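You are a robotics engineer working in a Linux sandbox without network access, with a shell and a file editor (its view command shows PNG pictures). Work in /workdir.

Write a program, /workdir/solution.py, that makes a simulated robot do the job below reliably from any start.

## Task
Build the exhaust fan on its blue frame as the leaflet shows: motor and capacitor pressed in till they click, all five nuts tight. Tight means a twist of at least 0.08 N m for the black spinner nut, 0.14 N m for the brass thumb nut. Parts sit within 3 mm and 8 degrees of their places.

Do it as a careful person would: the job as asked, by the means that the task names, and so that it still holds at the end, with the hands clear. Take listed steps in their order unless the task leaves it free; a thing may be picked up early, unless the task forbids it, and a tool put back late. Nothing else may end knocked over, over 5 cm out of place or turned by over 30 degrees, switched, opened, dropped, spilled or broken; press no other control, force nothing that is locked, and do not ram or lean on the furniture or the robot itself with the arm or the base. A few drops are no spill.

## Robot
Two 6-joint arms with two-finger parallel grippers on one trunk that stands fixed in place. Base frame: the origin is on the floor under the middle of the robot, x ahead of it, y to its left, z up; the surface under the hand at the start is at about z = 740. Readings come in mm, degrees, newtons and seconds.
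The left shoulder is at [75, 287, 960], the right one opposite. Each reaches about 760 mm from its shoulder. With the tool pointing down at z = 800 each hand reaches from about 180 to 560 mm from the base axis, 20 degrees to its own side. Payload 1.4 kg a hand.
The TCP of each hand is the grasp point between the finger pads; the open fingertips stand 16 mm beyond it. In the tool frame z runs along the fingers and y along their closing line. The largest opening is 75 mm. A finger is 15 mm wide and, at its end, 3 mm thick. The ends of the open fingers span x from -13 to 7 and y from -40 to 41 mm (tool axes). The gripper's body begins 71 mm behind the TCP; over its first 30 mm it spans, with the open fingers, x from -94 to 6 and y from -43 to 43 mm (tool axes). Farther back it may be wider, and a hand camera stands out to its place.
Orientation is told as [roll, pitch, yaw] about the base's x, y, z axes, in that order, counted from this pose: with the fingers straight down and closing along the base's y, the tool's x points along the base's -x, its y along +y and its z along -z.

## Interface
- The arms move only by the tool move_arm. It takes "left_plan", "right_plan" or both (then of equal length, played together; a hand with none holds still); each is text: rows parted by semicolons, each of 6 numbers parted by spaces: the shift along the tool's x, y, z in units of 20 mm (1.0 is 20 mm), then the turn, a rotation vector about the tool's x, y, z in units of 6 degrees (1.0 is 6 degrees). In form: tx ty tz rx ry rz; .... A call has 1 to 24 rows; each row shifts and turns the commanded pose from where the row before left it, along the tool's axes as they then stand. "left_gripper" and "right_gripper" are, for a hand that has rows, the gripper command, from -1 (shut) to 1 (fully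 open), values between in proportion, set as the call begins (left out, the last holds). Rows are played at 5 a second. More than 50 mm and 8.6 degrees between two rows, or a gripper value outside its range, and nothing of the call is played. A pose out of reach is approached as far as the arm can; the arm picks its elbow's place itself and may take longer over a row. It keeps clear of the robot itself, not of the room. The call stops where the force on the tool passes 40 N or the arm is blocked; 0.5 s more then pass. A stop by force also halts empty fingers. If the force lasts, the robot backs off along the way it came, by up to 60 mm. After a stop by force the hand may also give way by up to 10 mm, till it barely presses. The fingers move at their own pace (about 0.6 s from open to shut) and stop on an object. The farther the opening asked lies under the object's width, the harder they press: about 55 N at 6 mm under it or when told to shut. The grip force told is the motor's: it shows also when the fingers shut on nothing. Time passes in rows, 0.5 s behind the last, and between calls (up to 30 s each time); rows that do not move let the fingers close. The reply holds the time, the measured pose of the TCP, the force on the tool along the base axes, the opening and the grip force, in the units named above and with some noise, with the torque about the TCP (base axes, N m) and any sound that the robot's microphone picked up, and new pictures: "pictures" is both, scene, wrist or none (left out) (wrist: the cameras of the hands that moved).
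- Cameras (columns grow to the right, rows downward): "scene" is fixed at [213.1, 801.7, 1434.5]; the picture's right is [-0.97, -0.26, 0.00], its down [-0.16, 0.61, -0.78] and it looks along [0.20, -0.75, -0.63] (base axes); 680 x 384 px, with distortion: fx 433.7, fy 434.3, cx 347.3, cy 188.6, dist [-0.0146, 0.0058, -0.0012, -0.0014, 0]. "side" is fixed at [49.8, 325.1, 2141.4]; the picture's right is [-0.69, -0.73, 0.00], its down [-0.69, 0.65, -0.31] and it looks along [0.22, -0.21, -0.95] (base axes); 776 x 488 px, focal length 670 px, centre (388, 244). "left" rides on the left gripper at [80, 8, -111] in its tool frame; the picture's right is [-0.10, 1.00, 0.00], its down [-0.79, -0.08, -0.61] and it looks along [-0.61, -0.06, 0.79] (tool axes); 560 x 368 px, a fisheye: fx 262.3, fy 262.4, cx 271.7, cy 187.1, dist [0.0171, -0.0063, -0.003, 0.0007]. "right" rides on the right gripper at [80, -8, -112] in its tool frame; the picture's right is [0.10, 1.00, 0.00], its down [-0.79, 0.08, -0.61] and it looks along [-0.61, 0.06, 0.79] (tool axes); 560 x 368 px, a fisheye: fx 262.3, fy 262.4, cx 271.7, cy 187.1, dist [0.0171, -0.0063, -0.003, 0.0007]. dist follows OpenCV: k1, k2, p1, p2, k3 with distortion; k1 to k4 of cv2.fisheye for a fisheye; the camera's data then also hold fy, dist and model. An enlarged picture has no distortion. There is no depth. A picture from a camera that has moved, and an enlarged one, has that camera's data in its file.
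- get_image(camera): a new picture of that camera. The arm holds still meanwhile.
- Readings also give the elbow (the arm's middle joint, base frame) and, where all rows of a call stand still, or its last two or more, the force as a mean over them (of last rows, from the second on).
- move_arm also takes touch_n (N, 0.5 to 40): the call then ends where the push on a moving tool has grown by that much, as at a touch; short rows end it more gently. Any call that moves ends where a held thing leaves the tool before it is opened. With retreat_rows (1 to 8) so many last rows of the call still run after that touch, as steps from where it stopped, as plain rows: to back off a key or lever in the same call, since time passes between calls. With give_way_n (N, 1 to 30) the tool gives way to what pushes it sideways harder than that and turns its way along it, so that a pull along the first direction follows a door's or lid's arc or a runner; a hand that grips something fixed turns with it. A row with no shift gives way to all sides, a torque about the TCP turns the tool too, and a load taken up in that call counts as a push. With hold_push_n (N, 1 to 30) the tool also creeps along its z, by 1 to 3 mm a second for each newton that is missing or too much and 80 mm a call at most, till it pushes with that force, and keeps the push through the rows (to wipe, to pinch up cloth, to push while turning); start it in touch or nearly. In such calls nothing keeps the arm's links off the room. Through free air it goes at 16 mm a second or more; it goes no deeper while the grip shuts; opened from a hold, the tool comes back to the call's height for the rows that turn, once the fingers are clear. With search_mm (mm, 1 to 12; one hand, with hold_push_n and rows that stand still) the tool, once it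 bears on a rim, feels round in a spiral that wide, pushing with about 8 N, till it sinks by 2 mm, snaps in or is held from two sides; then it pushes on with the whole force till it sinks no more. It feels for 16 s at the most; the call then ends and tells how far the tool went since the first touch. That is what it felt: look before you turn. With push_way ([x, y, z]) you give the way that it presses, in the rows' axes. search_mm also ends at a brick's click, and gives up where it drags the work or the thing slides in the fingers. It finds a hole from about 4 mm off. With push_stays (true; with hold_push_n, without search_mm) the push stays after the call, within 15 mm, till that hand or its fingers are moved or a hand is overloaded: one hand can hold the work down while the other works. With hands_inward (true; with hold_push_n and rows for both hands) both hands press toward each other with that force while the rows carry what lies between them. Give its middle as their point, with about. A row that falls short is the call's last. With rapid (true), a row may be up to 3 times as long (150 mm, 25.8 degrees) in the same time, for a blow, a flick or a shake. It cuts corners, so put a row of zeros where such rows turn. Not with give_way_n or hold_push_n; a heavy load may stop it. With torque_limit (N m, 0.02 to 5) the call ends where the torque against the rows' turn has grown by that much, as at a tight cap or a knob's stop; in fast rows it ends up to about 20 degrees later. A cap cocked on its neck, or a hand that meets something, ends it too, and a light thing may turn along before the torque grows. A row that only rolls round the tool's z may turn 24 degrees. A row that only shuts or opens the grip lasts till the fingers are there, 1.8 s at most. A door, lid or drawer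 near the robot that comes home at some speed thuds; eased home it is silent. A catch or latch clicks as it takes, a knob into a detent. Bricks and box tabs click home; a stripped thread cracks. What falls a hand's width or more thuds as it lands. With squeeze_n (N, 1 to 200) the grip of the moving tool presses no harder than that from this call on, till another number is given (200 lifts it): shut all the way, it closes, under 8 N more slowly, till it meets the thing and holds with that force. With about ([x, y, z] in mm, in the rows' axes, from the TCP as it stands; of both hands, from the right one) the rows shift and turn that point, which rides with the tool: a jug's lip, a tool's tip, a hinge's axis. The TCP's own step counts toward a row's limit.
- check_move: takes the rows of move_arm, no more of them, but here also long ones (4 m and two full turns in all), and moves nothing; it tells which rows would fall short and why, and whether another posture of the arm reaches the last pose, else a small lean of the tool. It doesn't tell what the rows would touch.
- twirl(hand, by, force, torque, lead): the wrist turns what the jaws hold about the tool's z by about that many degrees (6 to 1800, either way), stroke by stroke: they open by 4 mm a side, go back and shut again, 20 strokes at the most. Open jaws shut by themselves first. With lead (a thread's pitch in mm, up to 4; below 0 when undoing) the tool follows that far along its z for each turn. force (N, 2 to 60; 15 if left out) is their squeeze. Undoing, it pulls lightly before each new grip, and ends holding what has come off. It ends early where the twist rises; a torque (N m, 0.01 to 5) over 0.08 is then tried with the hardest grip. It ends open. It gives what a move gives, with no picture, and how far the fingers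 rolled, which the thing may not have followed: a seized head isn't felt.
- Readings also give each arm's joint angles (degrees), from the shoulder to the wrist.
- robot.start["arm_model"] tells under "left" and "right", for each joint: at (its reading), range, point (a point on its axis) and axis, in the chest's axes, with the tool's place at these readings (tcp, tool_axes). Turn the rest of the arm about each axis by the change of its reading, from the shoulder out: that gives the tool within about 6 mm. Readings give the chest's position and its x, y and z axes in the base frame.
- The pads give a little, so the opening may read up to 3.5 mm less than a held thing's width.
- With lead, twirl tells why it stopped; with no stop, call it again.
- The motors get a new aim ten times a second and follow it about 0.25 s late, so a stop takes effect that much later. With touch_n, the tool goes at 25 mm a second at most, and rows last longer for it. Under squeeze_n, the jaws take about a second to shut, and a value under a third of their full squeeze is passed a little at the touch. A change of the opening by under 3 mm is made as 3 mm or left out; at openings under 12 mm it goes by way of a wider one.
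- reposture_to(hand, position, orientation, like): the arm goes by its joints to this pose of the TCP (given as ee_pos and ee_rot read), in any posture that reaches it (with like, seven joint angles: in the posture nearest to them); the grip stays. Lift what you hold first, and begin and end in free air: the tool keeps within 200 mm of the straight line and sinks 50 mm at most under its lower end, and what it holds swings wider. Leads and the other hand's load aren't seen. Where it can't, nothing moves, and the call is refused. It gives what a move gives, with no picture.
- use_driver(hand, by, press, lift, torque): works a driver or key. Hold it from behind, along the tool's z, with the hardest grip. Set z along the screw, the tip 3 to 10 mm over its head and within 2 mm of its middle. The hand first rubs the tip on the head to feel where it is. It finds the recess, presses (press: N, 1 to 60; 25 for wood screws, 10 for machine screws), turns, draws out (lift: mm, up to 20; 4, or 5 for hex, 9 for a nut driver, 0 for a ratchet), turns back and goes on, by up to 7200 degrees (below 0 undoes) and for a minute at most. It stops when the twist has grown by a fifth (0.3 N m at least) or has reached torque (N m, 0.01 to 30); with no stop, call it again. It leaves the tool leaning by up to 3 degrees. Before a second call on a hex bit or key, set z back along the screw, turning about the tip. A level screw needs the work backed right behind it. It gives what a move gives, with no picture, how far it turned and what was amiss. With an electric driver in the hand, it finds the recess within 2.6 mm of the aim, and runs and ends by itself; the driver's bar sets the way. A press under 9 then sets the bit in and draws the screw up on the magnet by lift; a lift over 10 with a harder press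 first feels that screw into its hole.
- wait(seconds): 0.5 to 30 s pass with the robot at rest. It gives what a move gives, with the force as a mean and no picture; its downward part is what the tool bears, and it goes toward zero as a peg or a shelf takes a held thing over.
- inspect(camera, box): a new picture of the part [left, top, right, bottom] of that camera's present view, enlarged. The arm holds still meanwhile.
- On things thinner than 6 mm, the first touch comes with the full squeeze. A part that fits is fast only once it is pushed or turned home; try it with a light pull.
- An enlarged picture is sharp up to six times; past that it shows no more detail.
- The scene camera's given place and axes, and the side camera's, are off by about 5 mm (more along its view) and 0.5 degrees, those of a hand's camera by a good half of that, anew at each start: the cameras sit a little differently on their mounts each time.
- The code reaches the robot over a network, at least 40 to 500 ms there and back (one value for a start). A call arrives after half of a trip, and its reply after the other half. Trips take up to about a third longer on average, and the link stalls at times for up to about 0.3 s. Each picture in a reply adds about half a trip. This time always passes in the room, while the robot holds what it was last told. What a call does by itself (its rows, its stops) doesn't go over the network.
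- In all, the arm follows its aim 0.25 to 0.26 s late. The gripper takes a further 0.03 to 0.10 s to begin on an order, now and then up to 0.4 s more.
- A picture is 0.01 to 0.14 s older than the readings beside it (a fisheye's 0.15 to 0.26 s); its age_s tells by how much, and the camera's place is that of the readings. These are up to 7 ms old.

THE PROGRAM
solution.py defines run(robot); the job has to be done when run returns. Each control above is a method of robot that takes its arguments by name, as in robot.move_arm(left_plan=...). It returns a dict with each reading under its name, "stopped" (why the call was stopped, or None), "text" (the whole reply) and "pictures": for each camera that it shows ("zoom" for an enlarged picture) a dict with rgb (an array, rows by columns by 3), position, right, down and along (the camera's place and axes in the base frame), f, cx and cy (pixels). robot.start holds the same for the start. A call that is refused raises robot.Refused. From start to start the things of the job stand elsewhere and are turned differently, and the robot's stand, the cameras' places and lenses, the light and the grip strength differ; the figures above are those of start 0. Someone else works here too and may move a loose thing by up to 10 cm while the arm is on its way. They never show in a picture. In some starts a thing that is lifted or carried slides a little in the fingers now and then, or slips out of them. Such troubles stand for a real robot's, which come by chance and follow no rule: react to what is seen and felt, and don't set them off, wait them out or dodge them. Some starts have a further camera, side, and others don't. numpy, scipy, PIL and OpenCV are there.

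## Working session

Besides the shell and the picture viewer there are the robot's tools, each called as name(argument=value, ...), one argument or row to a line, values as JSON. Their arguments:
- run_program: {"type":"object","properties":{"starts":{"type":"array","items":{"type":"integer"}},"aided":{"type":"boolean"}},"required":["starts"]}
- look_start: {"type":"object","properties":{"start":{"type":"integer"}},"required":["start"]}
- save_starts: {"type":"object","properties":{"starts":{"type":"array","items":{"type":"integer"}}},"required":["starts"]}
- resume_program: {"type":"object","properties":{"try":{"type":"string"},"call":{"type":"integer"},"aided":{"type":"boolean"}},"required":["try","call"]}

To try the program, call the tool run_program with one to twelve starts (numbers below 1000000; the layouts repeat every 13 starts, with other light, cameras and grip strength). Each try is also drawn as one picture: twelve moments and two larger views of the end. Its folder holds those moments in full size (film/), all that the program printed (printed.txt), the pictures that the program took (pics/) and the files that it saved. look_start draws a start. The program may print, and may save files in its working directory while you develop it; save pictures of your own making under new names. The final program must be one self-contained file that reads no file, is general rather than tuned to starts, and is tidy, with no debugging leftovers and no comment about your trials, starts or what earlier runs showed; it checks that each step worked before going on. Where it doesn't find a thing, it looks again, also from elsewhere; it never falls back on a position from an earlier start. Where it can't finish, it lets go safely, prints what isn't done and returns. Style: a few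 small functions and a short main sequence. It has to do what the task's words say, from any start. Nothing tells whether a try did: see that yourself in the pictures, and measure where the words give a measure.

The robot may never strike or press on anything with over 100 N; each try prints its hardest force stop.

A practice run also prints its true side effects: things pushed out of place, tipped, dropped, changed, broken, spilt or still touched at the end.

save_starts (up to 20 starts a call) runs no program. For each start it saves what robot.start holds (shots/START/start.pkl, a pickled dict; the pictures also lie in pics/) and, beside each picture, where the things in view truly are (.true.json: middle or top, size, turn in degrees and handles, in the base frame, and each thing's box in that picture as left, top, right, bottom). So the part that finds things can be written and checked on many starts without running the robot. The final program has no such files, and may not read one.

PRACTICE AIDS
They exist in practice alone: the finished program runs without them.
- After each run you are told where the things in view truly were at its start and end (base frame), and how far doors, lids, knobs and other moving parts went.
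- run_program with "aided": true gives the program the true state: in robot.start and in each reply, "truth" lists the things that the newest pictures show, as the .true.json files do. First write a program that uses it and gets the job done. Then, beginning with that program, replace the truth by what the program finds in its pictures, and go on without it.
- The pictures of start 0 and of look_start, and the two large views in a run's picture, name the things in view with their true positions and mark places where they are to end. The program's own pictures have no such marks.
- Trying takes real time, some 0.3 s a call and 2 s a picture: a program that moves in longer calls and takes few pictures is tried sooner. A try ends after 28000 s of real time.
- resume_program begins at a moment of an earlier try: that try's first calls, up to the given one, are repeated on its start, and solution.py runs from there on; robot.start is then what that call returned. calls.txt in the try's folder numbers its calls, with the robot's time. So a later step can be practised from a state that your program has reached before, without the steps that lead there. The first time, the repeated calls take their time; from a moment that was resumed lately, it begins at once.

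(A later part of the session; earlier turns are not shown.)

```bash
cd /workdir && cat src/30_parts.py src/75_bench.py src/90_main.py
```

```text
# ---------------------------------------------------------------- the hand and the fan's parts

FINGER_TIP = [(x, y, z) for x, z, thick in ((6.9, 16.3, 2.8), (-5.6, 16.3, 2.8), (-14, 5.7, 4.5), (6.9, -12.5, 7.6),
                                            (-31, -12.5, 7.6)) for y in (0, thick)]
FINGER_ROOT = [(x, y, z) for x, z, thick in ((6.9, -12.5, 7.6), (-31, -12.5, 7.6), (6.9, -66, 29), (-94, -66, 29))
               for y in (0.5, thick)]
FINGER_EDGES = np.vstack([
    lines([(-5.6, 0.17, 15), (-14, -0.14, 3.25), (-32, 1.04, -14.2)]), line((6, 0.9, 16.3), (6, 2.1, 16.3), 0.15),
    lines([(6.9, 3.25, 12.3), (6.9, 5.2, 1), (6.9, 7.59, -12.5), (6.9, 10.72, -20.2), (6.9, 18.1, -38)])])
FINGERS = {side: Shape(*(Block(np.array(piece) * [1, side, 1]) for piece in (FINGER_TIP, FINGER_ROOT)))
           for side in (1, -1)}
PALM = Shape(box((-94, 9), (-50, 50), (-101, -66)), box((-82, -6), (-38, 38), (-270, -101)))
CAMERA = Shape(Block(carry(pose((80, 0, -111), turn(y=-37.5)), box((-20, 20), (-30, 30), (-30, 2)).corners)),
               box((-10, 70), (-16, 16), (-150, -120)))


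def hand_shapes(tool, opening):
    return [(PALM, tool)] + [(finger, tool @ pose((0, side * opening / 2, 0))) for side, finger in FINGERS.items()]


def hand_corners(tool, opening):
    shapes = hand_shapes(tool, opening) + [(CAMERA, tool)]
    return np.vstack([carry(place, solid.corners) for shape, place in shapes for solid in shape.solids])


def finger_outline(opening):
    """The fingers' outline as the hand's camera sees it."""
    edges = FINGER_EDGES + [0, opening / 2, 0, 0, 0, 0]
    return Shape(box((-1, 1), (-1, 1), (0, 2)), marks=[edges, edges * [1, -1, 1, 1, -1, 1]])


@dataclass(eq=False)
class Kind:
    """A kind of part. Its origin is in the middle of its foot, and its z axis points up when it is in place."""
    name: str
    shape: Shape
    colour: str
    paint: np.ndarray  # points that have this colour
    patch: tuple  # the least and the greatest size of its colour's patch in a picture
    width: float = 0  # between the fingers
    pinches: tuple = ()  # the height of the grip, and how far the fingertips reach past it; the best first
    count: int = 1
    symmetry: int = 0  # the turn after which it looks the same; 0 if it is round
    tilts: tuple = (0,)  # the angles of its axis from upright at which it can rest
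    room: float = 5.5  # beside each finger on the way in
    pinch_aside: float = 0


@dataclass(eq=False)
class Part:
    kind: Kind
    place: np.ndarray
    held: np.ndarray = None  # its pose in the tool's axes while a hand has it
    seat: np.ndarray = None  # its pose in the frame's axes once it is built in
    step: object = None  # the step of the leaflet that built it in
    rise: float = 0  # how far above its seat it still is
    clicked: bool = False
    fast: bool = False  # pressed home or screwed tight, if it needs to be
    done: bool = False  # fast, and seen in its place
    label: float = 0  # the evidence that its pose has the right end up

    @property
    def shape(self):
        return self.kind.shape

    @property
    def points(self):
        return carry(self.place, self.shape.points)

    @property
    def middle(self):
        return carry(self.place, self.shape.middle)

    @property
    def tilt(self):
        return angle_between(self.place[:3, 2], UP)

    def distance(self, point):
        return self.shape.distance(carry(inverse(self.place), [point]))[0]


def dots(*rings):
    return np.vstack([ring(radius, z)[:, :3] for radius, z in rings])


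def border(z):
    return quartered(line([77, -72, z], [77, 72, z], 6))[:, :3]


STUDS = [(x, y) for x in (-66.0, 66.0) for y in (-66.0, 66.0)]
STUD_TOP, SHAFT_TOP, SMALL_CUP = 100.1, 97.0, (52.9, 0.0)
SQUARE = quartered(line([80, -70, 0], [80, 70, 0], 5))


def frame_shape():
    spokes = [carry_edges(spun(90 * k), line([34, side * half, 5], [55, side * half, 5], 4))
              for k, half in enumerate((12.5, 7.05, 7.05, 7.05)) for side in (1, -1)]
    cups = [Lathe([(inner, 0), (outer, 0), (outer, top), (inner, top)], at, [(outer, top), (inner, top)], [], span)
            for inner, outer, top, at, span in ((25.4, 29.6, 20.45, (0, 0), (-70, 250)),
                                                (10.35, 12.87, 18.5, SMALL_CUP, (0, 360)))]
    studs = [Lathe([(0, 5), (2.9, 5), (2.9, STUD_TOP - 0.6), (2.4, STUD_TOP), (0, STUD_TOP)], stud,
                   [(2.4, STUD_TOP)], [(6, 20), (88, 99)]) for stud in STUDS]
    return Shape(box((-80, 80), (-80, 80), (0, 5), [(0, 0, 65.8)]), box((-66, 66), (-7.05, 7.05), (0, 5)),
                 box((-7.05, 7.05), (-66, 66), (0, 5)), box((0, 66), (-12.5, 12.5), (0, 5)), *cups, *studs,
                 marks=[SQUARE + [0, 0, 5, 0, 0, 0], quartered(ring(65.8, 5, span=(18, 72)))] + spokes)


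MOTOR_BODY = Shape(Lathe([(0, 0), (23.1, 0), (25, 1.9), (25, 34.1), (23.1, 36), (0, 36)]),
                   Lathe([(0, 36), (7.7, 36), (7.7, 39), (0, 39)], rings=[(7.7, 39)], limbs=[]),
                   Lathe([(0, 39), (3.92, 39), (3.92, 80.7), (0, 80.7)], rings=[(3.92, 80.7)]),
                   Lathe([(0, 80), (2.75, 80), (2.75, 91.4), (2.3, 92), (0, 92)], rings=[(2.3, 92)], limbs=[(83, 91)]))


def motor_marks():
    """The edges of the motor's key, its two screws and its label."""
    key = [(-5.8, -24.35), (-5.8, -34.8), (5.8, -34.8), (5.8, -24.35)]
    label = [turn(z=angle)[:2, 0] * 25.1 for angle in (-71.5, 45.5)]
    return ([lines([(x, y, z) for x, y in key], 1.2) for z in (2.4, 22)] + [line((*p, 2.4), (*p, 22), 1.6) for p in key]
            + [ring(4, 36.7, at) for at in ((-11.8, -12.1), (11.8, 12.1))]
            + [ring(25.1, z, span=(-71.5, 45.5)) for z in (17.9, 31.9)] + [line((*p, 17.9), (*p, 31.9)) for p in label])


def guard_shape():
    arm = [carry_edges(spun(45), line([70, y, 2], [83, y, 2], 3)) for y in (-5.4, 5.4)]
    lug = np.vstack([ring(3.5, 2.2, (66, 66)), ring(9.7, 2.2, (66, 66), (-80, 170))] + arm)
    lugs = [Block(carry(spun(45 + 90 * k), box((60, 102), (-5, 5), (0, 1.9)).corners)) for k in range(4)]
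    return Shape(Lathe([(0, 25), (20.65, 25), (20.65, 37), (19.5, 39), (0, 39)], rings=[(19.05, 39), (4.65, 39)]),
                 bulk([(0, 0), (66, 0), (52, 15), (21, 25), (0, 25)]), *lugs, marks=[ring(67.2, 2.2), quartered(lug)])


def duct_shape():
    return Shape(box((-80, 80), (-80, 80), (30, 33), [(0, 0, 61)] + [(*stud, 3.8) for stud in STUDS]),
                 Lathe([(61, 0), (63.5, 0), (63.5, 33), (61, 33)], rings=[(61, 0), (61, 33)], limbs=[]),
                 marks=[SQUARE + [0, 0, 33, 0, 0, 0], quartered(ring(3.8, 33, (66, 66)))])


FRAME = Kind("frame", frame_shape(), "blue", border(5), (60, 200), 59.2, ((16, 8), (17, 6), (18, 5)),
             symmetry=360, room=4)
ROTOR = Kind("rotor", Shape(Lathe([(4.44, 0), (17.9, 0), (17.9, 18), (4.44, 18)], rings=[(17.9, 18)], limbs=[]),
                            Lathe([(4.44, 18), (11.85, 18), (11.85, 30), (4.44, 30)]),
                            bulk([(17, 0), (55, 0), (55, 17.5), (17, 17.5)])),
             "red", dots((8, 30), (15, 18)), (45, 140), 23.7, ((25.5, 5), (27, 4), (28, 3.5)))
GUARD = Kind("guard", guard_shape(), "blue", dots((8, 39), (13, 39)), (18, 55), 43, ((33, 6), (35, 5), (36, 4)),
             symmetry=90)
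DUCT = Kind("duct", duct_shape(), "white", border(33), (130, 270), 19, ((31.5, 5),),
            symmetry=90, room=4.5, pinch_aside=70.5)
MOTOR = Kind("motor", Shape(*MOTOR_BODY.solids, box((-5.8, 5.8), (-34.8, -24), (2.4, 22)), marks=motor_marks()),
             "grey", dots((25, 6), (25, 14), (12, 36)), (45, 125), 7.9, ((52, 9), (60, 9)),
             symmetry=360, tilts=(0, 90), room=8)
SPACER = Kind("spacer",
              Shape(Lathe([(3.43, 1.2), (4.63, 0), (6.98, 0), (6.98, 75.7), (6.76, 76), (4.63, 76), (3.43, 74.8)],
                          rings=[(6.98, 0), (4.63, 0), (3.43, 1.2), (6.85, 76), (4.63, 76), (3.43, 74.8)])),
              "grey", dots((5.7, 76), (5.7, 0)), (7, 95), 14, ((64, 10), (66, 4)), count=4, tilts=(0, 90))
CAPACITOR = Kind("capacitor",
                 Shape(Lathe([(0, 0), (8.45, 0), (9.93, 1.3), (9.93, 38.6), (8.5, 40), (0, 40)], limbs=[(2, 17)]),
                       Lathe([(0, 17.85), (10.2, 17.85), (10.2, 33.85), (0, 33.85)])),
                 "grey", dots((10, 6), (10, 13), (5, 40), (5, 0)), (19, 75), 20.3, ((30, 7), (30, 4)),
                 tilts=(0, 90, 180))
SPINNER = Kind("spinner nut", Shape(Lathe([(0, 2), (12.9, 2), (12.9, 14.1), (10.85, 18), (0, 18)]),
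                                    bulk([(0, 0), (8, 0), (8, 2), (0, 2)]), marks=[ring(3, 0), ring(3.4, 0)]),
               "black", dots((13, 9), (7, 18), (9, 2)), (19, 48), 25.8, ((9.5, 6.5), (11, 4.5)), tilts=(0, 90, 180))
NUT = Kind("thumb nut", Shape(Lathe([(3.42, 5), (10.9, 5), (11.35, 6), (11.35, 15), (3.42, 15)],
                                    rings=[(11.35, 6), (11.3, 15), (3.42, 15)],
                                    side_rings=[(11.05, 5), (11.05, 14.85), (3.5, 15)]),
                              Lathe([(3.42, 0), (6.9, 0), (6.9, 5), (3.42, 5)], rings=[(6.6, 0), (3.5, 0)])),
           "yellow", dots((7.5, 15), (9, 5), (11.4, 10.5)), (10, 60), 22.5, ((10.5, 7.5), (10.5, 5), (11.5, 4)),
           count=4, tilts=(0, 50, 90, 180))
COLLAR = Kind("collar", Shape(Lathe([(4.38, 0.6), (5, 0), (8.88, 0), (8.88, 12), (5, 12), (4.38, 11.4)],
                                    rings=[(8.88, 0.4), (4.38, 0.6), (8.88, 11.8), (4.38, 11.4)])),
              "yellow", dots((7, 12), (7, 0), (8.9, 6)), (10, 60), 17.7, ((7.5, 5), (9, 4), (10, 3.5)),
              tilts=(0, 90))
PEGS = [bulk([(0, 8), (3, 8), (3, 24), (0, 24)], (45, y)) for y in (-75, -25, 25, 75)]
BOARD_RIM = lines([(-75, -100, 8), (75, -100, 8), (75, 100, 8), (-75, 100, 8), (-75, -100, 8)], 5)
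BOARD = Kind("board", Shape(box((-75, 75), (-100, 100), (0, 8)), *PEGS, marks=[BOARD_RIM]),
             "any", dots((40, 8)), (0, 0))
SPINNER_ON_SHAFT = Lathe([(0, 88), (12.9, 88), (12.9, 100.1), (10.85, 104), (0, 104)])
FRAME_WITH_SPINNER = replace(FRAME, shape=Shape(*FRAME.shape.solids, SPINNER_ON_SHAFT, marks=FRAME.shape.marks))
FAN = replace(FRAME, shape=Shape(box((-86, 86), (-86, 86), (0, 104))))
LOOSE_KINDS = [ROTOR, GUARD, DUCT, MOTOR, SPACER, CAPACITOR, SPINNER, NUT, COLLAR]


# ---------------------------------------------------------------- what stands on the table

CELL, CORNER, CELLS = 2.0, np.array([0.0, -700.0]), (450, 700)
MARGINS = (1, 3, 5, 10)  # in cells


def cells_of(points):
    cells = np.clip(((points[..., :2] - CORNER) / CELL).round().astype(int), 0, np.array(CELLS) - 1)
    return cells[..., 0], cells[..., 1]


def depth_in(mask):
    return cv2.distanceTransform(mask.astype(np.uint8), cv2.DIST_L2, 5)


def disc(radius):
    return cv2.getStructuringElement(cv2.MORPH_ELLIPSE, (2 * int(radius) + 1,) * 2)


GROUND = np.stack([*(np.indices(CELLS) * CELL + CORNER[:, None, None]), np.full(CELLS, TABLE)], -1)
ROBOT_HEIGHTS = np.select([GROUND[..., 0] < 120, GROUND[..., 0] < 170], [1240, 852], TABLE)  # its posts and its deck


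class Bench:
    """The hands, the frame, the board and the parts, as last seen."""

    def __init__(self, hands):
        self.hands, self.frame, self.board, self.parts = hands, Part(FRAME, None), None, []
        self.stations = []  # the sightings from which the hands are calibrated
        self.site = None  # where the frame is to stand
        self.votes = np.zeros(CELLS, int)  # how much more often each cell was seen to be the table's top than not

    @property
    def bare(self):
        return self.votes > 0

    @property
    def inland(self):
        """A map of how far it is to the table's edge. That is straight, so what juts out from it doesn't count."""
        top = cv2.morphologyEx(np.uint8(binary_fill_holes(self.bare)), cv2.MORPH_OPEN, np.ones((61, 101)))
        return depth_in(top) * CELL

    @property
    def things(self):
        return [self.frame] + self.parts + ([self.board] if self.board else [])

    @property
    def built(self):
        return [part for part in self.parts if part.seat is not None]

    def loose(self, kind):
        return [part for part in self.parts if part.kind is kind and part.seat is None]

    def built_in(self, kind):
        return next((part for part in self.built if part.kind is kind), None)

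    def put(self, thing, place):
        thing.place = place
        for part in self.built if thing is self.frame else []:
            part.place = place @ part.seat

    def heights(self, *without):
        """A map of how high the things stand. Where the table ends at the back, the leaflet leans."""
        leaflet = np.minimum(1.5 * CELL * depth_in(~self.bare), 250) * (GROUND[..., 0] > 570)
        heights = (ROBOT_HEIGHTS + leaflet).astype(np.float32)
        for thing in self.things:
            if thing not in without and thing.held is None:
                points = carry(thing.place, thing.shape.fine_points).astype(np.float32)
                np.maximum.at(heights, cells_of(points), points[:, 2])
        return heights

    def reliefs(self, *without):
        """The map of heights, with the things grown by each of the margins."""
        heights = self.heights(*without)
        return [cv2.dilate(heights, disc(margin)) for margin in MARGINS]

    def floor(self, point):
        on_board = self.board and self.board.distance((*point[:2], TABLE + 4)) < 0
        return TABLE + (8 if on_board else 0)

    def grounded(self, thing):
        """The thing's pose, put right in height so that it rests on what is under it."""
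        on_fan = thing.seat is not None
        return raised(thing.place, 0 if on_fan else self.floor(thing.middle) - thing.points[:, 2].min())

    def blockers(self, *without):
        return [(thing.shape, thing.place) for thing in self.things
                if thing not in without and thing.held is None and thing.kind is not BOARD]

    def room(self, *without):
        """A map of how far it is to the nearest thing, step or edge."""
        heights = self.heights(*without)
        for shape, place in self.blockers(*without):
            cv2.fillConvexPoly(heights, cv2.convexHull(np.int32(np.c_[cells_of(carry(place, shape.points))[::-1]])), 0)
        return depth_in((self.inland > 15) & (heights == TABLE)) * CELL


# ---------------------------------------------------------------- one step of the leaflet

def awkwardness(bench, step, hand, tools):
    """Costs for grips that turn the camera from the frame, that lean far, or that cannot roll all round a nut."""
    behind = ((bench.frame.place[:3, 3] - tools[..., :3, 3]) * tools[..., :3, 0])[..., :2].sum(-1)
    stiff = (tools[..., 2, 2] > -0.999) | (hand.joints(tools)[..., 2].min(-1, keepdims=True) < JOINT_LOW[2] + 4)
    lean = np.degrees(np.arccos(np.minimum(-tools[..., 2, 2], 1)))
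    return 0.04 * np.maximum(behind + 30, 0) + np.maximum(lean - 20, 0) + NEVER * step.screws * stiff


def stretch(frame, step):
    """How far the place of a step is from the nearer shoulder."""
    return min(norm((frame @ step.seat)[:2, 3] - shoulder[:2]) for shoulder in SHOULDER.values())


def next_step(bench, kind):
    """Of the empty places for a kind of part, the one that is hardest to reach."""
    empty = [step for step in STEPS if step.kind is kind and all(part.step is not step for part in bench.built)]
    return max(empty, key=partial(stretch, bench.frame.place))


def put_in(bench, step):
    """Fetches a part and puts it on its guides. Gives the hand, which still holds it."""
    if not bench.loose(step.kind):
        raise Trouble("no %s was found" % step.kind.name)
    part = min(bench.loose(step.kind),
               key=lambda part: (not within_grasp(bench, part), norm(part.middle - bench.frame.middle)))
    make_room(bench, part)
    goal = bench.frame.place @ step.seat
    plan = fetch(bench, part, [goal], step.kind.symmetry,
                 rise=step.entry + 20, dislike=partial(awkwardness, bench, step))
    seat, part.rise, part.fast = step.seat @ inverse(goal) @ plan.goal, step.stall, not step.stall
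    try:
        insert(bench, plan.hand, step, seat)
    except Trouble:
        if not plan.hand.holds() and norm(change_to(plan.hand.tool @ part.held, bench.frame.place @ seat)[:2]) < 4:
            part.seat, part.step = seat, step  # it may have slipped onto its guides, which is checked next
        raise
    part.seat, part.step = seat, step
    return plan.hand


def shows_on_guides(bench, hand, part):
    view = hand.zoom(np.vstack([around(bench.frame.points[::5], 15), part.points]))
    follow_frame(bench, hand, [view], 45, 24)
    view.blockers = hand.view_blockers() + bench.blockers(part)
    place, share = fit_well(part.shape, raised(part.place, part.rise), view, [1, 1, 3, 0.5, 0.5, 2], 8)
    return share * colour_share(view, part.kind, place) > 0.3 and len(view.edges_of(part.shape, place)) > 25


def check_on_guides(bench, part):
    """Looks at a part from several sides; if it never shows where it was put, it counts as loose again."""
    if not any(shows_on_guides(bench, look_with_nearer_hand(bench, part.middle, *how), part) for how in SURVEY_LOOKS):
        part.seat = part.step = None
        raise Trouble("the %s is not in its place" % part.kind.name)


def take_hold_again(bench, part, goal):
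    """Grips a part that is on its guides."""
    plan = plan_move(bench, part, [goal], 360, dislike=partial(awkwardness, bench, part.step))
    hand = plan.hand
    make_way(bench, hand)
    travel(hand, raised(part.place, 45) @ plan.grip, opening=plan.opening)
    follow_frame(bench, hand, [hand.zoom(bench.frame.points[::5])])
    hand.settle(raised(part.place, 22) @ plan.grip, 1.5)
    try:
        grasp(plan, raised(part.place, part.rise))
    except Trouble:
        if hand.opening < 4:
            part.seat = part.step = None
        raise
    return hand


def make_fast(bench, hand):
    part = hand.load
    if part.step.snaps:
        press_home(bench, hand, part.seat)
    if part.step.screws:
        screw_down(bench, hand, part.seat)
    part.fast = True
    let_go(bench, hand)
    hand.shift(45 * UP)
    if not shows_on_guides(bench, hand, part):
        check_on_guides(bench, part)
    part.done = True


def lead_back(bench):
    """Slides the fan back to its site by the guard's hub."""
    guard = bench.built_in(GUARD)
    hand = take_hold_again(bench, guard, bench.site @ guard.seat)
    goal = bench.site @ inverse(on_table(bench.frame.place)) @ hand.tool
    hand.move(goal, 2.5)
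    hand.settle(goal, 2.5, 3)
    bench.put(bench.frame, on_table(hand.tool @ guard.held @ inverse(guard.seat)))
    make_fast(bench, hand)


def install(bench, kind):
    """Builds in the next part of a kind, or finishes the one that a mishap left half done."""
    part = next((part for part in bench.built if not part.done), None)
    if part:
        check_on_guides(bench, part)
        if not part.fast:
            make_fast(bench, take_hold_again(bench, part, part.place))
        part.done = True
        return
    step = next_step(bench, kind)
    if kind is NUT and stretch(bench.frame.place, step) > max(UPRIGHT_REACH - 5, stretch(bench.site, step) + 6):
        lead_back(bench)  # tightening a nut has turned it
    make_fast(bench, put_in(bench, step))


# ---------------------------------------------------------------- after a mishap

MISHAPS = (Trouble, ValueError, IndexError, ArithmeticError, cv2.error)  # a poor picture can break a fit


def free_hand(bench, hand):
    """Sets down what the hand still carries, and takes it up and aside."""
    hand.rest()
    if hand.holds() and hand.load.seat is None:
        with suppress(*MISHAPS):
            set_down(bench, plan_unloading(bench, hand.plan))
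    if hand.load:
        let_go(bench, hand)
    park(hand)


def find_frame(bench):
    """Looks for the frame round the place where it was last known to be, and then all over the table."""
    near = bench.frame.place
    for how, hand in itertools.product(SURVEY_LOOKS, bench.hands[::1 if near[1, 3] > 0 else -1]):
        bench.put(bench.frame, on_table(near))
        make_way(bench, hand)
        look(hand, bench.frame.place[:3, 3], *how)
        with suppress(Trouble):
            follow_frame(bench, hand, [hand.zoom(around(bench.frame.points[::5], 90))], 120, 45)
            if follow_frame(bench, hand, [hand.zoom(around(bench.frame.points[::5], 10))]) > 0.55:
                return
    calibrate(bench)


def take_stock(bench, first_look):
    for hand in bench.hands:
        free_hand(bench, hand)
    if bench.stations:
        find_frame(bench)
        survey(bench, first_look)
    if bench.site is not None and not bench.built and norm(change_to(bench.site, bench.frame.place)[:2]) > 25:
        bring_frame(bench)


def persevere(bench, job):
    """Does a job; after each mishap it looks at everything anew, each time from another side, and tries again.
    Gives the trouble if it gives up."""
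    last = None
    for attempt in range(7):
        try:
            if last:
                take_stock(bench, attempt - 1)
            job(bench)
            return None
        except MISHAPS as trouble:
            last = trouble
    return last


# ---------------------------------------------------------------- the whole job

JOBS = [("finding the frame", calibrate), ("finding the parts", survey), ("bringing the frame near", bring_frame),
        ("measuring the frame", calibrate), ("finding the parts again", survey),
        *((step.kind.name, partial(install, kind=step.kind)) for step in STEPS)]


def run(robot):
    bench = Bench([Hand(robot, side) for side in SHOULDER])
    for k, (name, job) in enumerate(JOBS):
        trouble = persevere(bench, job)
        if trouble:
            print("Stopped, because %s. Not done: %s." % (trouble, ", ".join(name for name, _ in JOBS[k:])))
            break
    else:
        print("The fan is built.")
    for hand in bench.hands:
        with suppress(*MISHAPS):
            free_hand(bench, hand)
```

```bash
cd /workdir && cat dev/mc.py dev/mcview.py; cat src/80_survey.py
```

```text
"""Offline Monte Carlo of the planner: python3 dev/mc.py first last [v]"""
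exec(open('/workdir/dev/lib.py').read())
BASES=[_g.glob(r+'/ck_*_j2.pkl')[0] for r in sorted(_g.glob('/workdir/runs/052_*'))]
def layout(seed):
    rng=np.random.default_rng(seed); b=load_ck(BASES[seed%len(BASES)])
    inland=b.inland; x0=GROUND[:,0,0][(inland[:,350]>0).argmax()]; yl=GROUND[0,:,1][CELLS[1]-1-(inland[230,::-1]>0).argmax()]
    def foot(t,m=0):
        im=np.zeros(CELLS,np.uint8); cv2.fillConvexPoly(im,cv2.convexHull(np.int32(np.c_[cells_of(t.points)[::-1]])),1); return cv2.dilate(im,disc(m))>0 if m else im>0
    small=[p for p in b.parts if p.kind in (MOTOR,CAPACITOR,COLLAR,SPINNER,NUT)]
    big=[b.frame]+[p for p in b.parts if p.kind in (DUCT,GUARD,ROTOR)]
    taken=np.zeros(CELLS,bool); board=foot(b.board)
    for p in b.loose(SPACER): taken|=foot(p,7)
    for t in big:
        old=t.place; others=np.any([foot(o) for o in big if o is not t]+[board],0)
        for _ in range(40):
            yaw=rng.uniform(0,360) if rng.random()<.4 or t.kind is GUARD else rng.normal(0,6)+90*rng.integers(4)
            t.place=pose(old[:3,3]+np.r_[rng.normal(0,18,2),0],turn(z=yaw))
            if not (foot(t,4)&others).any() and inland[cells_of(t.place[:3,3])]>25 and min(norm(t.middle[:2]-s[:2]) for s in SHOULDER.values())<640 and (b.heights(*b.things)[foot(t)]<TABLE+20).all(): break
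        else: t.place=old
    for t in big: taken|=foot(t,7)
    base=b.heights(*b.things)
    for p in sorted(small,key=lambda p:-p.shape.reach):
        rot0=lying(p.place) if p.kind is MOTOR else turn(y=90) if p.kind is CAPACITOR else np.eye(3)
        if p.kind is NUT and rng.random()<.08: rot0=turn(y=rng.choice([52,90]))
        for _ in range(3000):
            spot=np.array([x0+rng.uniform(15,470),yl-(rng.uniform(100,660) if rng.random()<.15 else rng.uniform(380,680)),TABLE])
            p.place=pose(spot,turn(z=rng.uniform(0,360))@rot0)@pose(-p.shape.middle*UP); p.place=b.grounded(p); f=foot(p)
            on=board[f].mean()
            if not (f&taken).any() and (on==0 or on==1 and p.kind is not MOTOR) and inland[cells_of(spot)]>12 and (base[f]<TABLE+1).all() and min(norm(spot[:2]-s[:2]) for s in SHOULDER.values())<(630 if p.kind is MOTOR else 670): break
        taken|=foot(p,8)
    return b
STORY=[]
def make_way(*a): pass
def pick(bench,plan):
    STORY.append('%s %s %s %s->%s'%(plan.part.kind.name,plan.hand.side[0],'F' if plan.final else 'v',pp(plan.part.place),pp(plan.goal))); plan.hand.load,plan.hand.plan=plan.part,plan; return True
def set_down(bench,plan): bench.put(plan.part,plan.goal); plan.hand.load=None
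def insert(bench,hand,step,seat): pass
def make_fast(bench,hand):
    p=hand.load; hand.load=None; p.place=bench.frame.place@p.seat; p.done=p.fast=True
if os.path.exists('/workdir/dev/mc_patch.py'): exec(open('/workdir/dev/mc_patch.py').read())
def trial(seed,verbose=False):
    b=layout(seed); STORY.clear(); t=time.time(); name='frame'
    try:
        bring_frame(b)
        for step in STEPS: name=step.kind.name; install(b,step.kind)
        r='ok'
    except Trouble as e:
        r='FAIL at %s: %s | %s'%(name,e,' '.join(pp(p.place) for p in b.things if p.seat is None and 'the %s '%p.kind.name in str(e)))
        pickle.dump((b.frame.place,[(p.kind.name,p.place,p.seat) for p in b.parts]),open('/workdir/v/mc_%d.pkl'%seed,'wb'))
    print(seed,r,'moves',len(STORY),'t %.0f'%(time.time()-t),flush=True)
    if verbose: print('\n'.join(STORY))
    return b
if __name__=='__main__' and len(sys.argv)>2:
    for seed in range(int(sys.argv[1]),int(sys.argv[2])): trial(seed,len(sys.argv)>3)
import sys; seeds=[int(a) for a in sys.argv[1:]]; sys.argv=sys.argv[:1]
exec(open('/workdir/dev/mc.py').read())
def draw(b):
    H=b.heights(); im=np.clip((H-TABLE)*3+60*(H>TABLE),0,255).astype(np.uint8); im=cv2.cvtColor(im,cv2.COLOR_GRAY2BGR)
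    im[...,1]=np.maximum(im[...,1],40*b.bare); im[...,0]=np.maximum(im[...,0],70*(b.inland>8))
    return np.ascontiguousarray(im[70:400,120:590][::-1,::-1])
ims=[]
for s in seeds:
    b=layout(s); f,ps=pickle.load(open('/workdir/v/mc_%d.pkl'%s,'rb')); b.frame.place=f
    for p,(n,pl,seat) in zip(b.parts,ps): p.place,p.seat=pl,seat
    im=draw(b)
    for p in b.parts:
        if p.seat is None and not within_grasp(b,p):
            r,c=cells_of(p.middle); cv2.circle(im,(589-c,399-r),16,(0,0,255),1); print(s,p.kind.name,pp(p.place))
    ims.append(label(im,s))
sheet(ims,3 if len(ims)>4 else 2)


# ---------------------------------------------------------------- finding the parts

SURVEY_SPOTS = [(320, 280), (570, 250), (540, 30), (310, 30), (330, -130), (290, -310),
                (470, -300), (650, -290), (570, -120)]
SURVEY_LOOKS = [(330, 0, 0), (290, 50, 15), (400, -50, 0)]
LIKELY, SURE = 0.42, 0.62
SEED_COLOURS = [("white",), ("blue",), ("red",), ("grey", "black"), ("yellow",)]


@dataclass
class Find:
    part: Part
    mark: float
    eye: np.ndarray


def around(points, reach):
    return np.vstack([points + reach * way for way in np.r_[np.eye(3), -np.eye(3)]])


def table_pixels(view):
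    """The pixels that show the table's top or things that lie on it."""
    wood = view.colours["wood"] & ~view.colours["dark"]
    _, labels, stats, _ = cv2.connectedComponentsWithStats(wood.astype(np.uint8), connectivity=4)
    wood &= stats[labels, cv2.CC_STAT_AREA] > 1500
    return depth_in(depth_in(~np.pad(wood, 80)) < 70)[80:-80, 80:-80] > 72


def note_bare(bench, view, table):
    rays = GROUND - view.eye
    near = (norm(rays, 2) < 520) & (rays @ view.camera[:3, 2] > 0.5 * norm(rays, 2))
    points = GROUND[near & (ROBOT_HEIGHTS == TABLE)]
    points = points[view.shows(points)]
    points = points[~view.blocked(points, 3)]
    columns, rows = view.pixels(points).round().astype(int).T
    bench.votes[cells_of(points)] += np.where(table[rows, columns], 1, -1)


def patches(view, mask):
    """The near patches of a mask that no known thing accounts for: for each a point behind it, and its size."""
    mask = np.zeros(mask.shape, np.uint8)
    mask[rows, columns] = ~view.blocked(ground_points(view, np.c_[columns, rows], TABLE), 3)
    for pixels in blobs(cv2.morphologyEx(mask, cv2.MORPH_OPEN, disc(2))):
        centre, radius = cv2.minEnclosingCircle(pixels.astype(np.float32))
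        point = ground_points(view, (pixels.mean(0) + centre) / 2, TABLE)[0]
        near = norm(point - view.eye) < 470 and point[0] > 180 and abs(point[1]) < 520
        if near and view.shows(point[None], min(radius, 25))[0]:
            yield point, (2 * radius + 1) / view.scale(point)


def clash(a, b):
    return norm(a.middle - b.middle) < 19 or min(a.distance(b.middle), b.distance(a.middle)) < 2


def best_of(bench, finds, least):
    """The best marked finds that don't overlap, and no more of a kind than there are."""
    chosen = []
    for find in sorted(finds, key=lambda find: -find.mark):
        parts = bench.built + [other.part for other in chosen]
        if (find.mark > least and sum(part.kind is find.part.kind for part in parts) < find.part.kind.count
                and not any(clash(part, find.part) for part in parts)):
            chosen.append(find)
    return chosen


def lacking(bench):
    return [kind for kind in LOOSE_KINDS if sum(part.kind is kind for part in bench.parts) < kind.count]


def wood_around(view, part):
    """How much of the ground in sight right round a part is wood."""
    outline = cv2.convexHull(view.pixels(part.points).astype(np.int32))
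    away = depth_in(cv2.fillConvexPoly(np.ones(view.size[::-1], np.uint8), outline, 0)) / view.scale(part.middle)
    pixels = np.argwhere((away > 3) & (away < 7))[::9, ::-1]
    pixels = pixels[~view.blocked(ground_points(view, pixels, TABLE), 2)] if len(pixels) else pixels
    return np.mean(np.r_[view.colours["wood"][pixels[:, 1], pixels[:, 0]], 1])


def credence(view, part):
    """How much a good fit says: any straight edge looks a little like a lying part, most of all like a spacer."""
    upright, lying = (1.15, 0.6) if part.kind is SPACER else (1, 1)
    return upright if part.tilt < 20 else lying * np.clip(2 * wood_around(view, part) - 0.5, 0.4, 1)


def identify(bench, hand, kinds, point):
    """Tries each of the kinds on what lies before a point of the table."""
    reach = max(kind.shape.reach for kind in kinds)
    view = hand.zoom(around(point[None], 1.25 * reach + 30))
    view.blockers += bench.blockers()
    for kind in kinds:
        floor = bench.floor(point) if bench.board or kind is not SPACER else TABLE + 8
        guesses = list(resting_poses(kind, view, view.pixels(point)[0], floor))
        place, mark = examine(kind, view, guesses, 9 + kind.shape.reach / 2.5)
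        if mark > LIKELY:
            part = read_label(Part(kind, place), view)
            yield Find(part, mark * credence(view, part), view.eye)


def scan(bench, hand, finds):
    """Examines the coloured patches in view that may be parts not yet surely found."""
    view = hand.wide_view()
    table = table_pixels(view)
    note_bare(bench, view, table)
    for colours in SEED_COLOURS:
        view.blockers = hand.view_blockers() + bench.blockers()
        for point, size in patches(view, table & np.any([view.colours[colour] for colour in colours], 0)):
            view.blockers = bench.blockers()
            kinds = [kind for kind in lacking(bench) if kind.colour in colours and kind.patch[0] < size < kind.patch[1]]
            if kinds and not view.blocked(point[None], 1)[0]:
                finds += identify(bench, hand, kinds, point)
                bench.parts = bench.built + [find.part for find in best_of(bench, finds, SURE)]


def make_way(bench, hand):
    for other in bench.hands:
        if other is not hand:
            park(other)


def look_with_nearer_hand(bench, point, *how):
    hand = bench.hands[0 if point[1] > 0 else 1]
    make_way(bench, hand)
    look(hand, (*point[:2], TABLE), *how)
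    return hand


def find_board(bench):
    """Fits the board on whose pegs the spacers come."""
    feet = np.array([part.place[:3, 3] for part in bench.loose(SPACER)]).reshape(-1, 3)
    if not bench.board and not len(feet):
        return
    guess = bench.board.place if bench.board else pose(np.r_[np.median(feet, 0)[:2] - (45, 0), TABLE])
    hand = look_with_nearer_hand(bench, guess[:3, 3], 330)
    view = hand.zoom(around(carry(guess, BOARD.shape.points[::7]), 30))
    view.blockers += bench.blockers()
    bench.board = Part(BOARD, on_table(refit(BOARD, guess, [view], 45, 21, [10, 10, 1, 0.3, 0.3, 6])[0]))


def survey(bench, first_look=0):
    """Finds all loose parts anew; what is missing or doubtful after one round is sought from other sides."""
    finds = []
    for how, least in zip(np.roll(SURVEY_LOOKS, -first_look, 0), (SURE, (SURE + LIKELY) / 2, LIKELY)):
        bench.parts = bench.built + [find.part for find in best_of(bench, finds, SURE)]
        for spot in SURVEY_SPOTS:
            if lacking(bench) or not bench.board:
                scan(bench, look_with_nearer_hand(bench, spot, *how), finds)
        bench.parts = bench.built + [find.part for find in best_of(bench, finds, least)]
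        if not lacking(bench):
            break
    find_board(bench)
    for find in best_of(bench, finds, least):
        part, ray = find.part, find.eye - find.part.middle
        part.place = moved(part.place, ray / ray[2] * (bench.floor(part.middle) - part.points[:, 2].min()))
        if part.middle[0] > 500:  # the leaflet is not where a part lies
            bench.votes[norm(GROUND[..., :2] - part.middle[:2], 2) < min(part.shape.reach, 50) + 15] = 9
```

```bash
cd /workdir && cat src/50_hand.py && cat src/45_recognise.py | sed -n 1,118p
```

```text
# ---------------------------------------------------------------- moving a hand

FULLY_OPEN = 74.9
GEAR_PLAY = np.array([0.15, 0, 0, 0.1, 0.1, 0.08])  # how far each link can trail its motor
FRICTION_TRAIL = np.array([0.06, 0.3, 0.2, 0.35, 0, 0.4])  # how far each sliding motor trails its aim
EAGERNESS = np.array([0.5, 0.5, 0.5, 0, 0, 0])  # by how many rows each joint follows sooner than the wrist


def row_text(before, after):
    step = inverse(before) @ after
    return " ".join("%.5f" % value for value in np.r_[step[:3, 3] / 20, turn_of(step) / 6])


def too_long(path, rapid):
    """Whether a step between these poses is more than a row can do."""
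    changes = np.array(list(map(change_to, path, path[1:]))) / (3 if rapid else 1)
    return norm(changes[:, :3], 1).max() > 49 or norm(changes[:, 3:], 1).max() > 8.4


def halved(start, path):
    return [joints for a, b in zip([start, *path], path) for joints in ((a + b) / 2, b)]


def nearest_on(path, reading):
    """Where along its path a stopped arm now aims."""
    between = [moved(a, change_to(b, a) * share) for a, b in zip(path, path[1:]) for share in np.linspace(0, 1, 25)]
    return min(between, key=lambda aim: norm(change_to(aim, reading)))


def in_step(start, path):
    """The path with the big joints held back, so that they keep time with the slower wrist."""
    if len(path) < 3:
        return path
    path = np.vstack([start, path, path[-1]])
    return path[1:] - EAGERNESS * np.diff(path, axis=0)


class Hand:
    """One arm. Its poses are true ones: the readings corrected by the errors found in calibration."""

    def __init__(self, robot, side):
        self.robot, self.side, self.reply = robot, side, robot.start
        self.errors = np.zeros(12)  # six joint offsets, a shift of the shoulder, a turn of the camera
        self.aim, self.angles = self.reading, joints_for(side, self.reading)
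        self.mount = inverse(self.reading) @ camera_pose(robot.start["pictures"][side])
        self.lens = robot.start["pictures"][side]
        self.gains = white_balance(self.lens["rgb"])
        self.load, self.plan, self.at_rest = None, None, True

    @property
    def reading(self):
        roll, pitch, yaw = self.reply[self.side + "_ee_rot"]
        return pose(self.reply[self.side + "_ee_pos"], turn(z=yaw) @ turn(y=pitch) @ turn(x=roll) @ FINGERS_DOWN)

    @property
    def opening(self):
        return self.reply[self.side + "_width"]

    @property
    def force(self):
        return np.array(self.reply[self.side + "_ft_force"])

    @property
    def twist(self):
        return self.reply[self.side + "_wrist_torque"][2]

    @property
    def strain(self):
        """How far the hand is from where it is aimed."""
        return change_to(self.aim, self.reading)

    @property
    def tool(self):
        return self.corrected(self.angles)

    @property
    def goal(self):
        return self.corrected(joints_for(self.side, self.aim))

    def corrected(self, angles):
        return pose(self.errors[6:9]) @ forward(self.side, angles + self.errors[:6])

    def joints(self, tool):
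        return joints_for(self.side, pose(-self.errors[6:9]) @ tool) - self.errors[:6]

    def slack(self, tool):
        """How many degrees the joint nearest to its limit has left at a pose."""
        joints = self.joints(tool)
        return np.minimum(joints - JOINT_LOW, JOINT_HIGH - joints).min(-1)

    def camera_at(self, tool):
        return tool @ pose(rotation=turn(*self.errors[9:])) @ self.mount

    def call(self, control, **arguments):
        try:
            self.reply, self.at_rest = getattr(self.robot, control)(**arguments), control == "wait"
        except self.robot.Refused as refusal:
            raise Trouble("the robot refused a call: %s" % refusal)
        if self.load and any(sound in str(self.reply.get("heard")) for sound in ("snap", "click")):
            self.load.clicked = True
        motors = joints_for(self.side, self.reading)
        self.angles = np.clip(self.angles, motors - GEAR_PLAY, motors + GEAR_PLAY)
        return self.reply

    def rest(self):
        if not self.at_rest:
            self.call("wait", seconds=0.5)

    def play(self, path, opening=None, **options):
        """Plays joint angles as rows. Gives the reason if the arm was stopped."""
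        if opening is not None:
            options[self.side + "_gripper"] = float(np.clip(2 * opening / FULLY_OPEN - 1, -1, 1))
        for first in range(0, len(path), 23):
            start = joints_for(self.side, self.aim)
            rows = in_step(start, np.clip(path[first:first + 23], JOINT_LOW, JOINT_HIGH))
            part = [self.aim] + [forward(self.side, joints) for joints in rows]
            if too_long(part, options.get("rapid")) and len(path) < 400:
                return self.play(halved(start, path[first:]), **options)
            options[self.side + "_plan"] = ";".join(map(row_text, part, part[1:]))
            stopped = self.call("move_arm", **options)["stopped"]
            self.aim = part[-1]
            if stopped:
                self.aim = self.reading if "measured" in stopped else nearest_on(part, self.reading)
                return stopped
            if "out of reach" in self.reply["text"] or norm(self.strain[:3]) > 40:
                self.aim = self.reading
                raise OutOfReach("the %s arm could not go where it was sent" % self.side)
        return None

    def straight(self, start, end, step):
        change = change_to(end, start)
        count = int(max(norm(change[:3]) / step, norm(change[3:]) / min(7.5, step))) + 1
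        return [self.joints(moved(start, change * (k + 1) / count)) for k in range(count)]

    def swung(self, start, end, step=40):
        first, last = self.joints(start), self.joints(end)
        for count in itertools.count(1 + int(abs(last - first).max() / 8)):
            path = np.linspace(first, last, count + 1)
            tools = [forward(self.side, joints) for joints in path]
            changes = np.array(list(map(change_to, tools, tools[1:])))
            if norm(changes[:, :3], 1).max() < step and norm(changes[:, 3:], 1).max() < 8:
                return list(path[1:])

    def shift(self, change, step=12, **options):
        return self.play(self.straight(self.goal, moved(self.goal, change), step), **options)

    def move(self, tool, step=12, **options):
        """Goes straight by what is missing to the pose."""
        return self.shift(change_to(tool, self.tool), step, **options)

    def stay(self, rows=1, **options):
        return self.play([self.joints(self.goal)] * rows, **options)

    def relax(self):
        if norm(self.strain[:3]) > 3 or norm(self.strain[3:]) > 1.5:
            self.shift(-self.strain - np.r_[2 * UP, 0, 0, 0])

    def nudge(self, change):
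        if self.shift(change) or norm(self.strain[:3]) > 30 or self.strain[2] < -18:
            raise Trouble("something is in the way of the %s hand" % self.side)

    def settle(self, tool, within, tries=4):
        gain, before = 0.9, np.zeros(6)
        for _ in range(tries):
            change = change_to(tool, self.tool)
            if norm(change[:3]) < within and norm(change[3:]) < within + 0.3:
                break
            gain *= 0.6 if change[:3] @ before[:3] < 0 else 1
            self.nudge(change * [1, 1, 1, 0.6, 0.6, 0.6] * gain)
            before = change

    def sink_to(self, tool, within, way=UP, tries=6):
        """Comes down to the pose in ever shorter steps: joints that keep sliding one way stick less."""
        for _ in range(tries):
            change = change_to(tool, self.tool)
            height = -change[:3] @ way
            aside = change[:3] + height * way
            if norm(aside) < within and abs(height) < 1.5:
                break
            self.nudge(np.r_[0.6 * aside - 0.55 * height * way, 0.5 * change[3:]])

    def holds(self):
        return self.load is not None and -4.5 < self.opening - self.plan.width < 1.2

    def check_load(self):
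        if not self.holds():
            raise Trouble("the %s has slipped out of the fingers" % self.load.kind.name)

    def view_blockers(self):
        load = [(self.load.shape, self.tool @ self.load.held)] if self.load else []
        return hand_shapes(self.tool, self.opening) + load

    def view(self, picture):
        balanced = np.clip(picture["rgb"] * self.gains, 0, 255).round().astype(np.uint8)
        return View(dict(picture, rgb=balanced), self.camera_at(self.tool), self.view_blockers())

    def zoom(self, points):
        """An enlarged picture that holds the points."""
        self.rest()
        lens = View(self.lens, self.camera_at(self.tool))
        pixels = lens.pixels(points)
        low, high = pixels.min(0), pixels.max(0)
        size = np.clip((high - low).max(), 80, lens.size[1])
        corner = np.clip((low + high - size) / 2, 0, lens.size - size)
        reply = self.robot.inspect(camera=self.side, box=[int(v) for v in np.r_[corner, corner + size]])
        return self.view(reply["pictures"]["zoom"])

    def wide_view(self):
        self.rest()
        return self.view(self.robot.get_image(camera=self.side)["pictures"][self.side])


# ---------------------------------------------------------------- recognising parts

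KEY_POINTS = np.array(list(itertools.product((-5.9, -3, 3, 5.9), (-27, -32, -34.9), (5, 12, 19, 22.1))))


def in_sight(view, shape, place, points):
    """Which of a shape's own points the view shows."""
    outer = carry(place, points)
    return ~shape.hides(points, carry(inverse(place), view.eye), -0.08) & view.shows(outer) & ~view.blocked(outer)


def has_colour(view, colour, points):
    columns, rows = view.pixels(points).round().astype(int).T
    return view.colours[colour][rows, columns] if len(points) else np.zeros(0, bool)


def colour_share(view, kind, place):
    points = carry(place, kind.paint[in_sight(view, kind.shape, place, kind.paint)])
    return np.mean(np.r_[has_colour(view, kind.colour, points), 0.7])


def key_turned_right(view, place):
    """The motor spun about its shaft so that its key, screws and label lie on those in the view."""
    marks, blur = np.vstack(MOTOR.shape.marks), max(2, 0.6 * view.scale(place[:3, 3]))

    def score(guess):
        edges = carry_edges(guess, marks[in_sight(view, MOTOR.shape, guess, marks[:, :3])])
        misses, clear = view.nearest_steps(*view.across(edges), blur) if len(edges) else (0, 0)
        orange = has_colour(view, "orange", carry(guess, KEY_POINTS[in_sight(view, MOTOR.shape, guess, KEY_POINTS)]))
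        sunk = max(0, place[2, 3] - 27 - carry(guess, KEY_POINTS)[:, 2].min())
        return np.sum(clear * np.exp(-0.5 * (misses / blur) ** 2) - 0.35) + 2 * np.sum(orange - 0.5) - 3 * sunk
    return max((place @ spun(spin) for spin in range(0, 360, 3)), key=score)


def shaft_evidence(view, place):
    """From 0 to 1, how well the motor's shaft shows: its body alone looks much the same from either end."""
    edges = view.edges_of(MOTOR_BODY, place)
    edges = carry_edges(place, edges[edges[:, 2] > 40])
    misses, clear = view.nearest_steps(*view.across(edges), 2) if len(edges) else (0, 0)
    return min(1, (np.sum(clear * (abs(misses) < 2)) + 6) / (0.5 * len(edges) + 9))


def label_evidence(view, place):
    """Above zero if the capacitor's label is at the end where the pose has it; its print says more than its rims."""
    heights, eye = np.arange(3, 37.01, 0.25), carry(inverse(place), view.eye)
    angles = np.radians(bearing(eye) + np.arange(-64, 65, 4))
    points = carry(place, [(10.1 * np.cos(a), 10.1 * np.sin(a), z) for z in heights for a in angles])
    light = sample(view.tones, view.pixels(points).reshape(len(heights), -1, 2))[..., 0]
    light = np.ma.masked_array(light, view.blocked(points, 1.5) | ~view.shows(points))
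    if abs(unit(eye - 20 * UP)[2]) > 0.9 or light.count() < light.size / 2:
        return 0
    light /= np.ma.median(light, 0)
    printed = (light < 0.6).filled(False).sum(1) * (abs(abs(heights - 20) - 6) < 5.5)
    if printed.sum() >= 20:
        return 8 * printed @ np.sign(heights - 20) / (printed.sum() + 40)
    bend = abs(np.ma.median(2 * light[3:-3] - light[:-6] - light[6:], 1)).filled(0)
    here, there = (sum(bend[abs(z[3:-3] - rim) < 0.8].max() for rim in (17.85, 33.85)) for z in (heights, 40 - heights))
    return 2 * (here - there) / (here + there + 0.01)


def read_label(part, view):
    """Turns a capacitor's pose over if all that has been seen of its label speaks for the other end."""
    if part.kind is CAPACITOR:
        part.label += label_evidence(view, part.place)
        if part.label < 0:
            part.label, part.place = -part.label, part.place @ pose(40 * UP, turn(x=180))
    return part


def resting_poses(kind, view, pixel, floor):
    """The ways in which a part could rest on a floor so that its colour shows at the pixel."""
    for tilt in kind.tilts:
        level = tilt in (0, 180)
        step = 12 if kind.shape.reach < 30 else 6
        for yaw in range(0, 360, step) if not level else range(0, 90, step) if kind.symmetry == 90 else [0]:
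            place = pose(rotation=turn(z=yaw) @ turn(y=tilt))
            heights = carry(place, kind.shape.points)[:, 2]
            anchor = carry(place, 76 * UP if kind is SPACER and level else kind.paint.mean(0))
            place[:3, 3] = ground_points(view, pixel, floor + anchor[2] - heights.min())[0] - anchor
            yield place


def fit_resting(shape, guess, view, spread, thorough=False):
    tilt = angle_between(guess[:3, 2], UP)
    rolling, tipping = (0.7, 0.7) if tilt < 3 or tilt > 177 else (8, 1.5) if abs(tilt - 90) < 5 else (8, 8)
    doubt, axes = [10, 10, 2.5, rolling, tipping, 8], turn(z=bearing(guess[:3, 2]))
    if thorough:
        return fit_well(shape, guess, view, doubt, spread, axes)
    return fit(shape, guess, [view], doubt, spread, axes=axes)


def fit_motor(view, place):
    """Fits the whole motor where its body was found; a lying one is turned end for end if its shaft shows there."""
    if place[2, 2] < 0.7:
        other = fit_resting(MOTOR_BODY, place @ pose(36 * UP, turn(x=180)), view, 5, True)[0]
        if shaft_evidence(view, other) > max(0.75, shaft_evidence(view, place)):
            place = other
    place, share = fit_resting(MOTOR.shape, key_turned_right(view, place), view, 6, True)
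    return place, share * shaft_evidence(view, place)


def examine(kind, view, guesses, reach):
    """The pose near one of the guesses that fits the view best, and a mark from 0 to 1."""
    shape, best = MOTOR_BODY if kind is MOTOR else kind.shape, (None, 0.0)
    for tilt in {round(angle_between(guess[:3, 2], UP)) for guess in guesses}:
        alike = [guess for guess in guesses if round(angle_between(guess[:3, 2], UP)) == tilt]
        starts = slide(shape, alike, view, reach)[:4] + alike * (len(alike) == 1)
        rough = [fit_resting(shape, start, view, max(12, 3 * view.scale(start[:3, 3]))) for start in starts]
        for place, _ in sorted(rough, key=lambda result: -result[1])[:2]:
            place, share = fit_resting(shape, place, view, 5, True)
            if kind is MOTOR:
                place, share = fit_motor(view, place)
            mark = share * min(1, 0.6 + colour_share(view, kind, place) * 0.8) * (0.9 if tilt > 170 else 1)
            if mark > best[1]:
                best = place, mark
    return best
```

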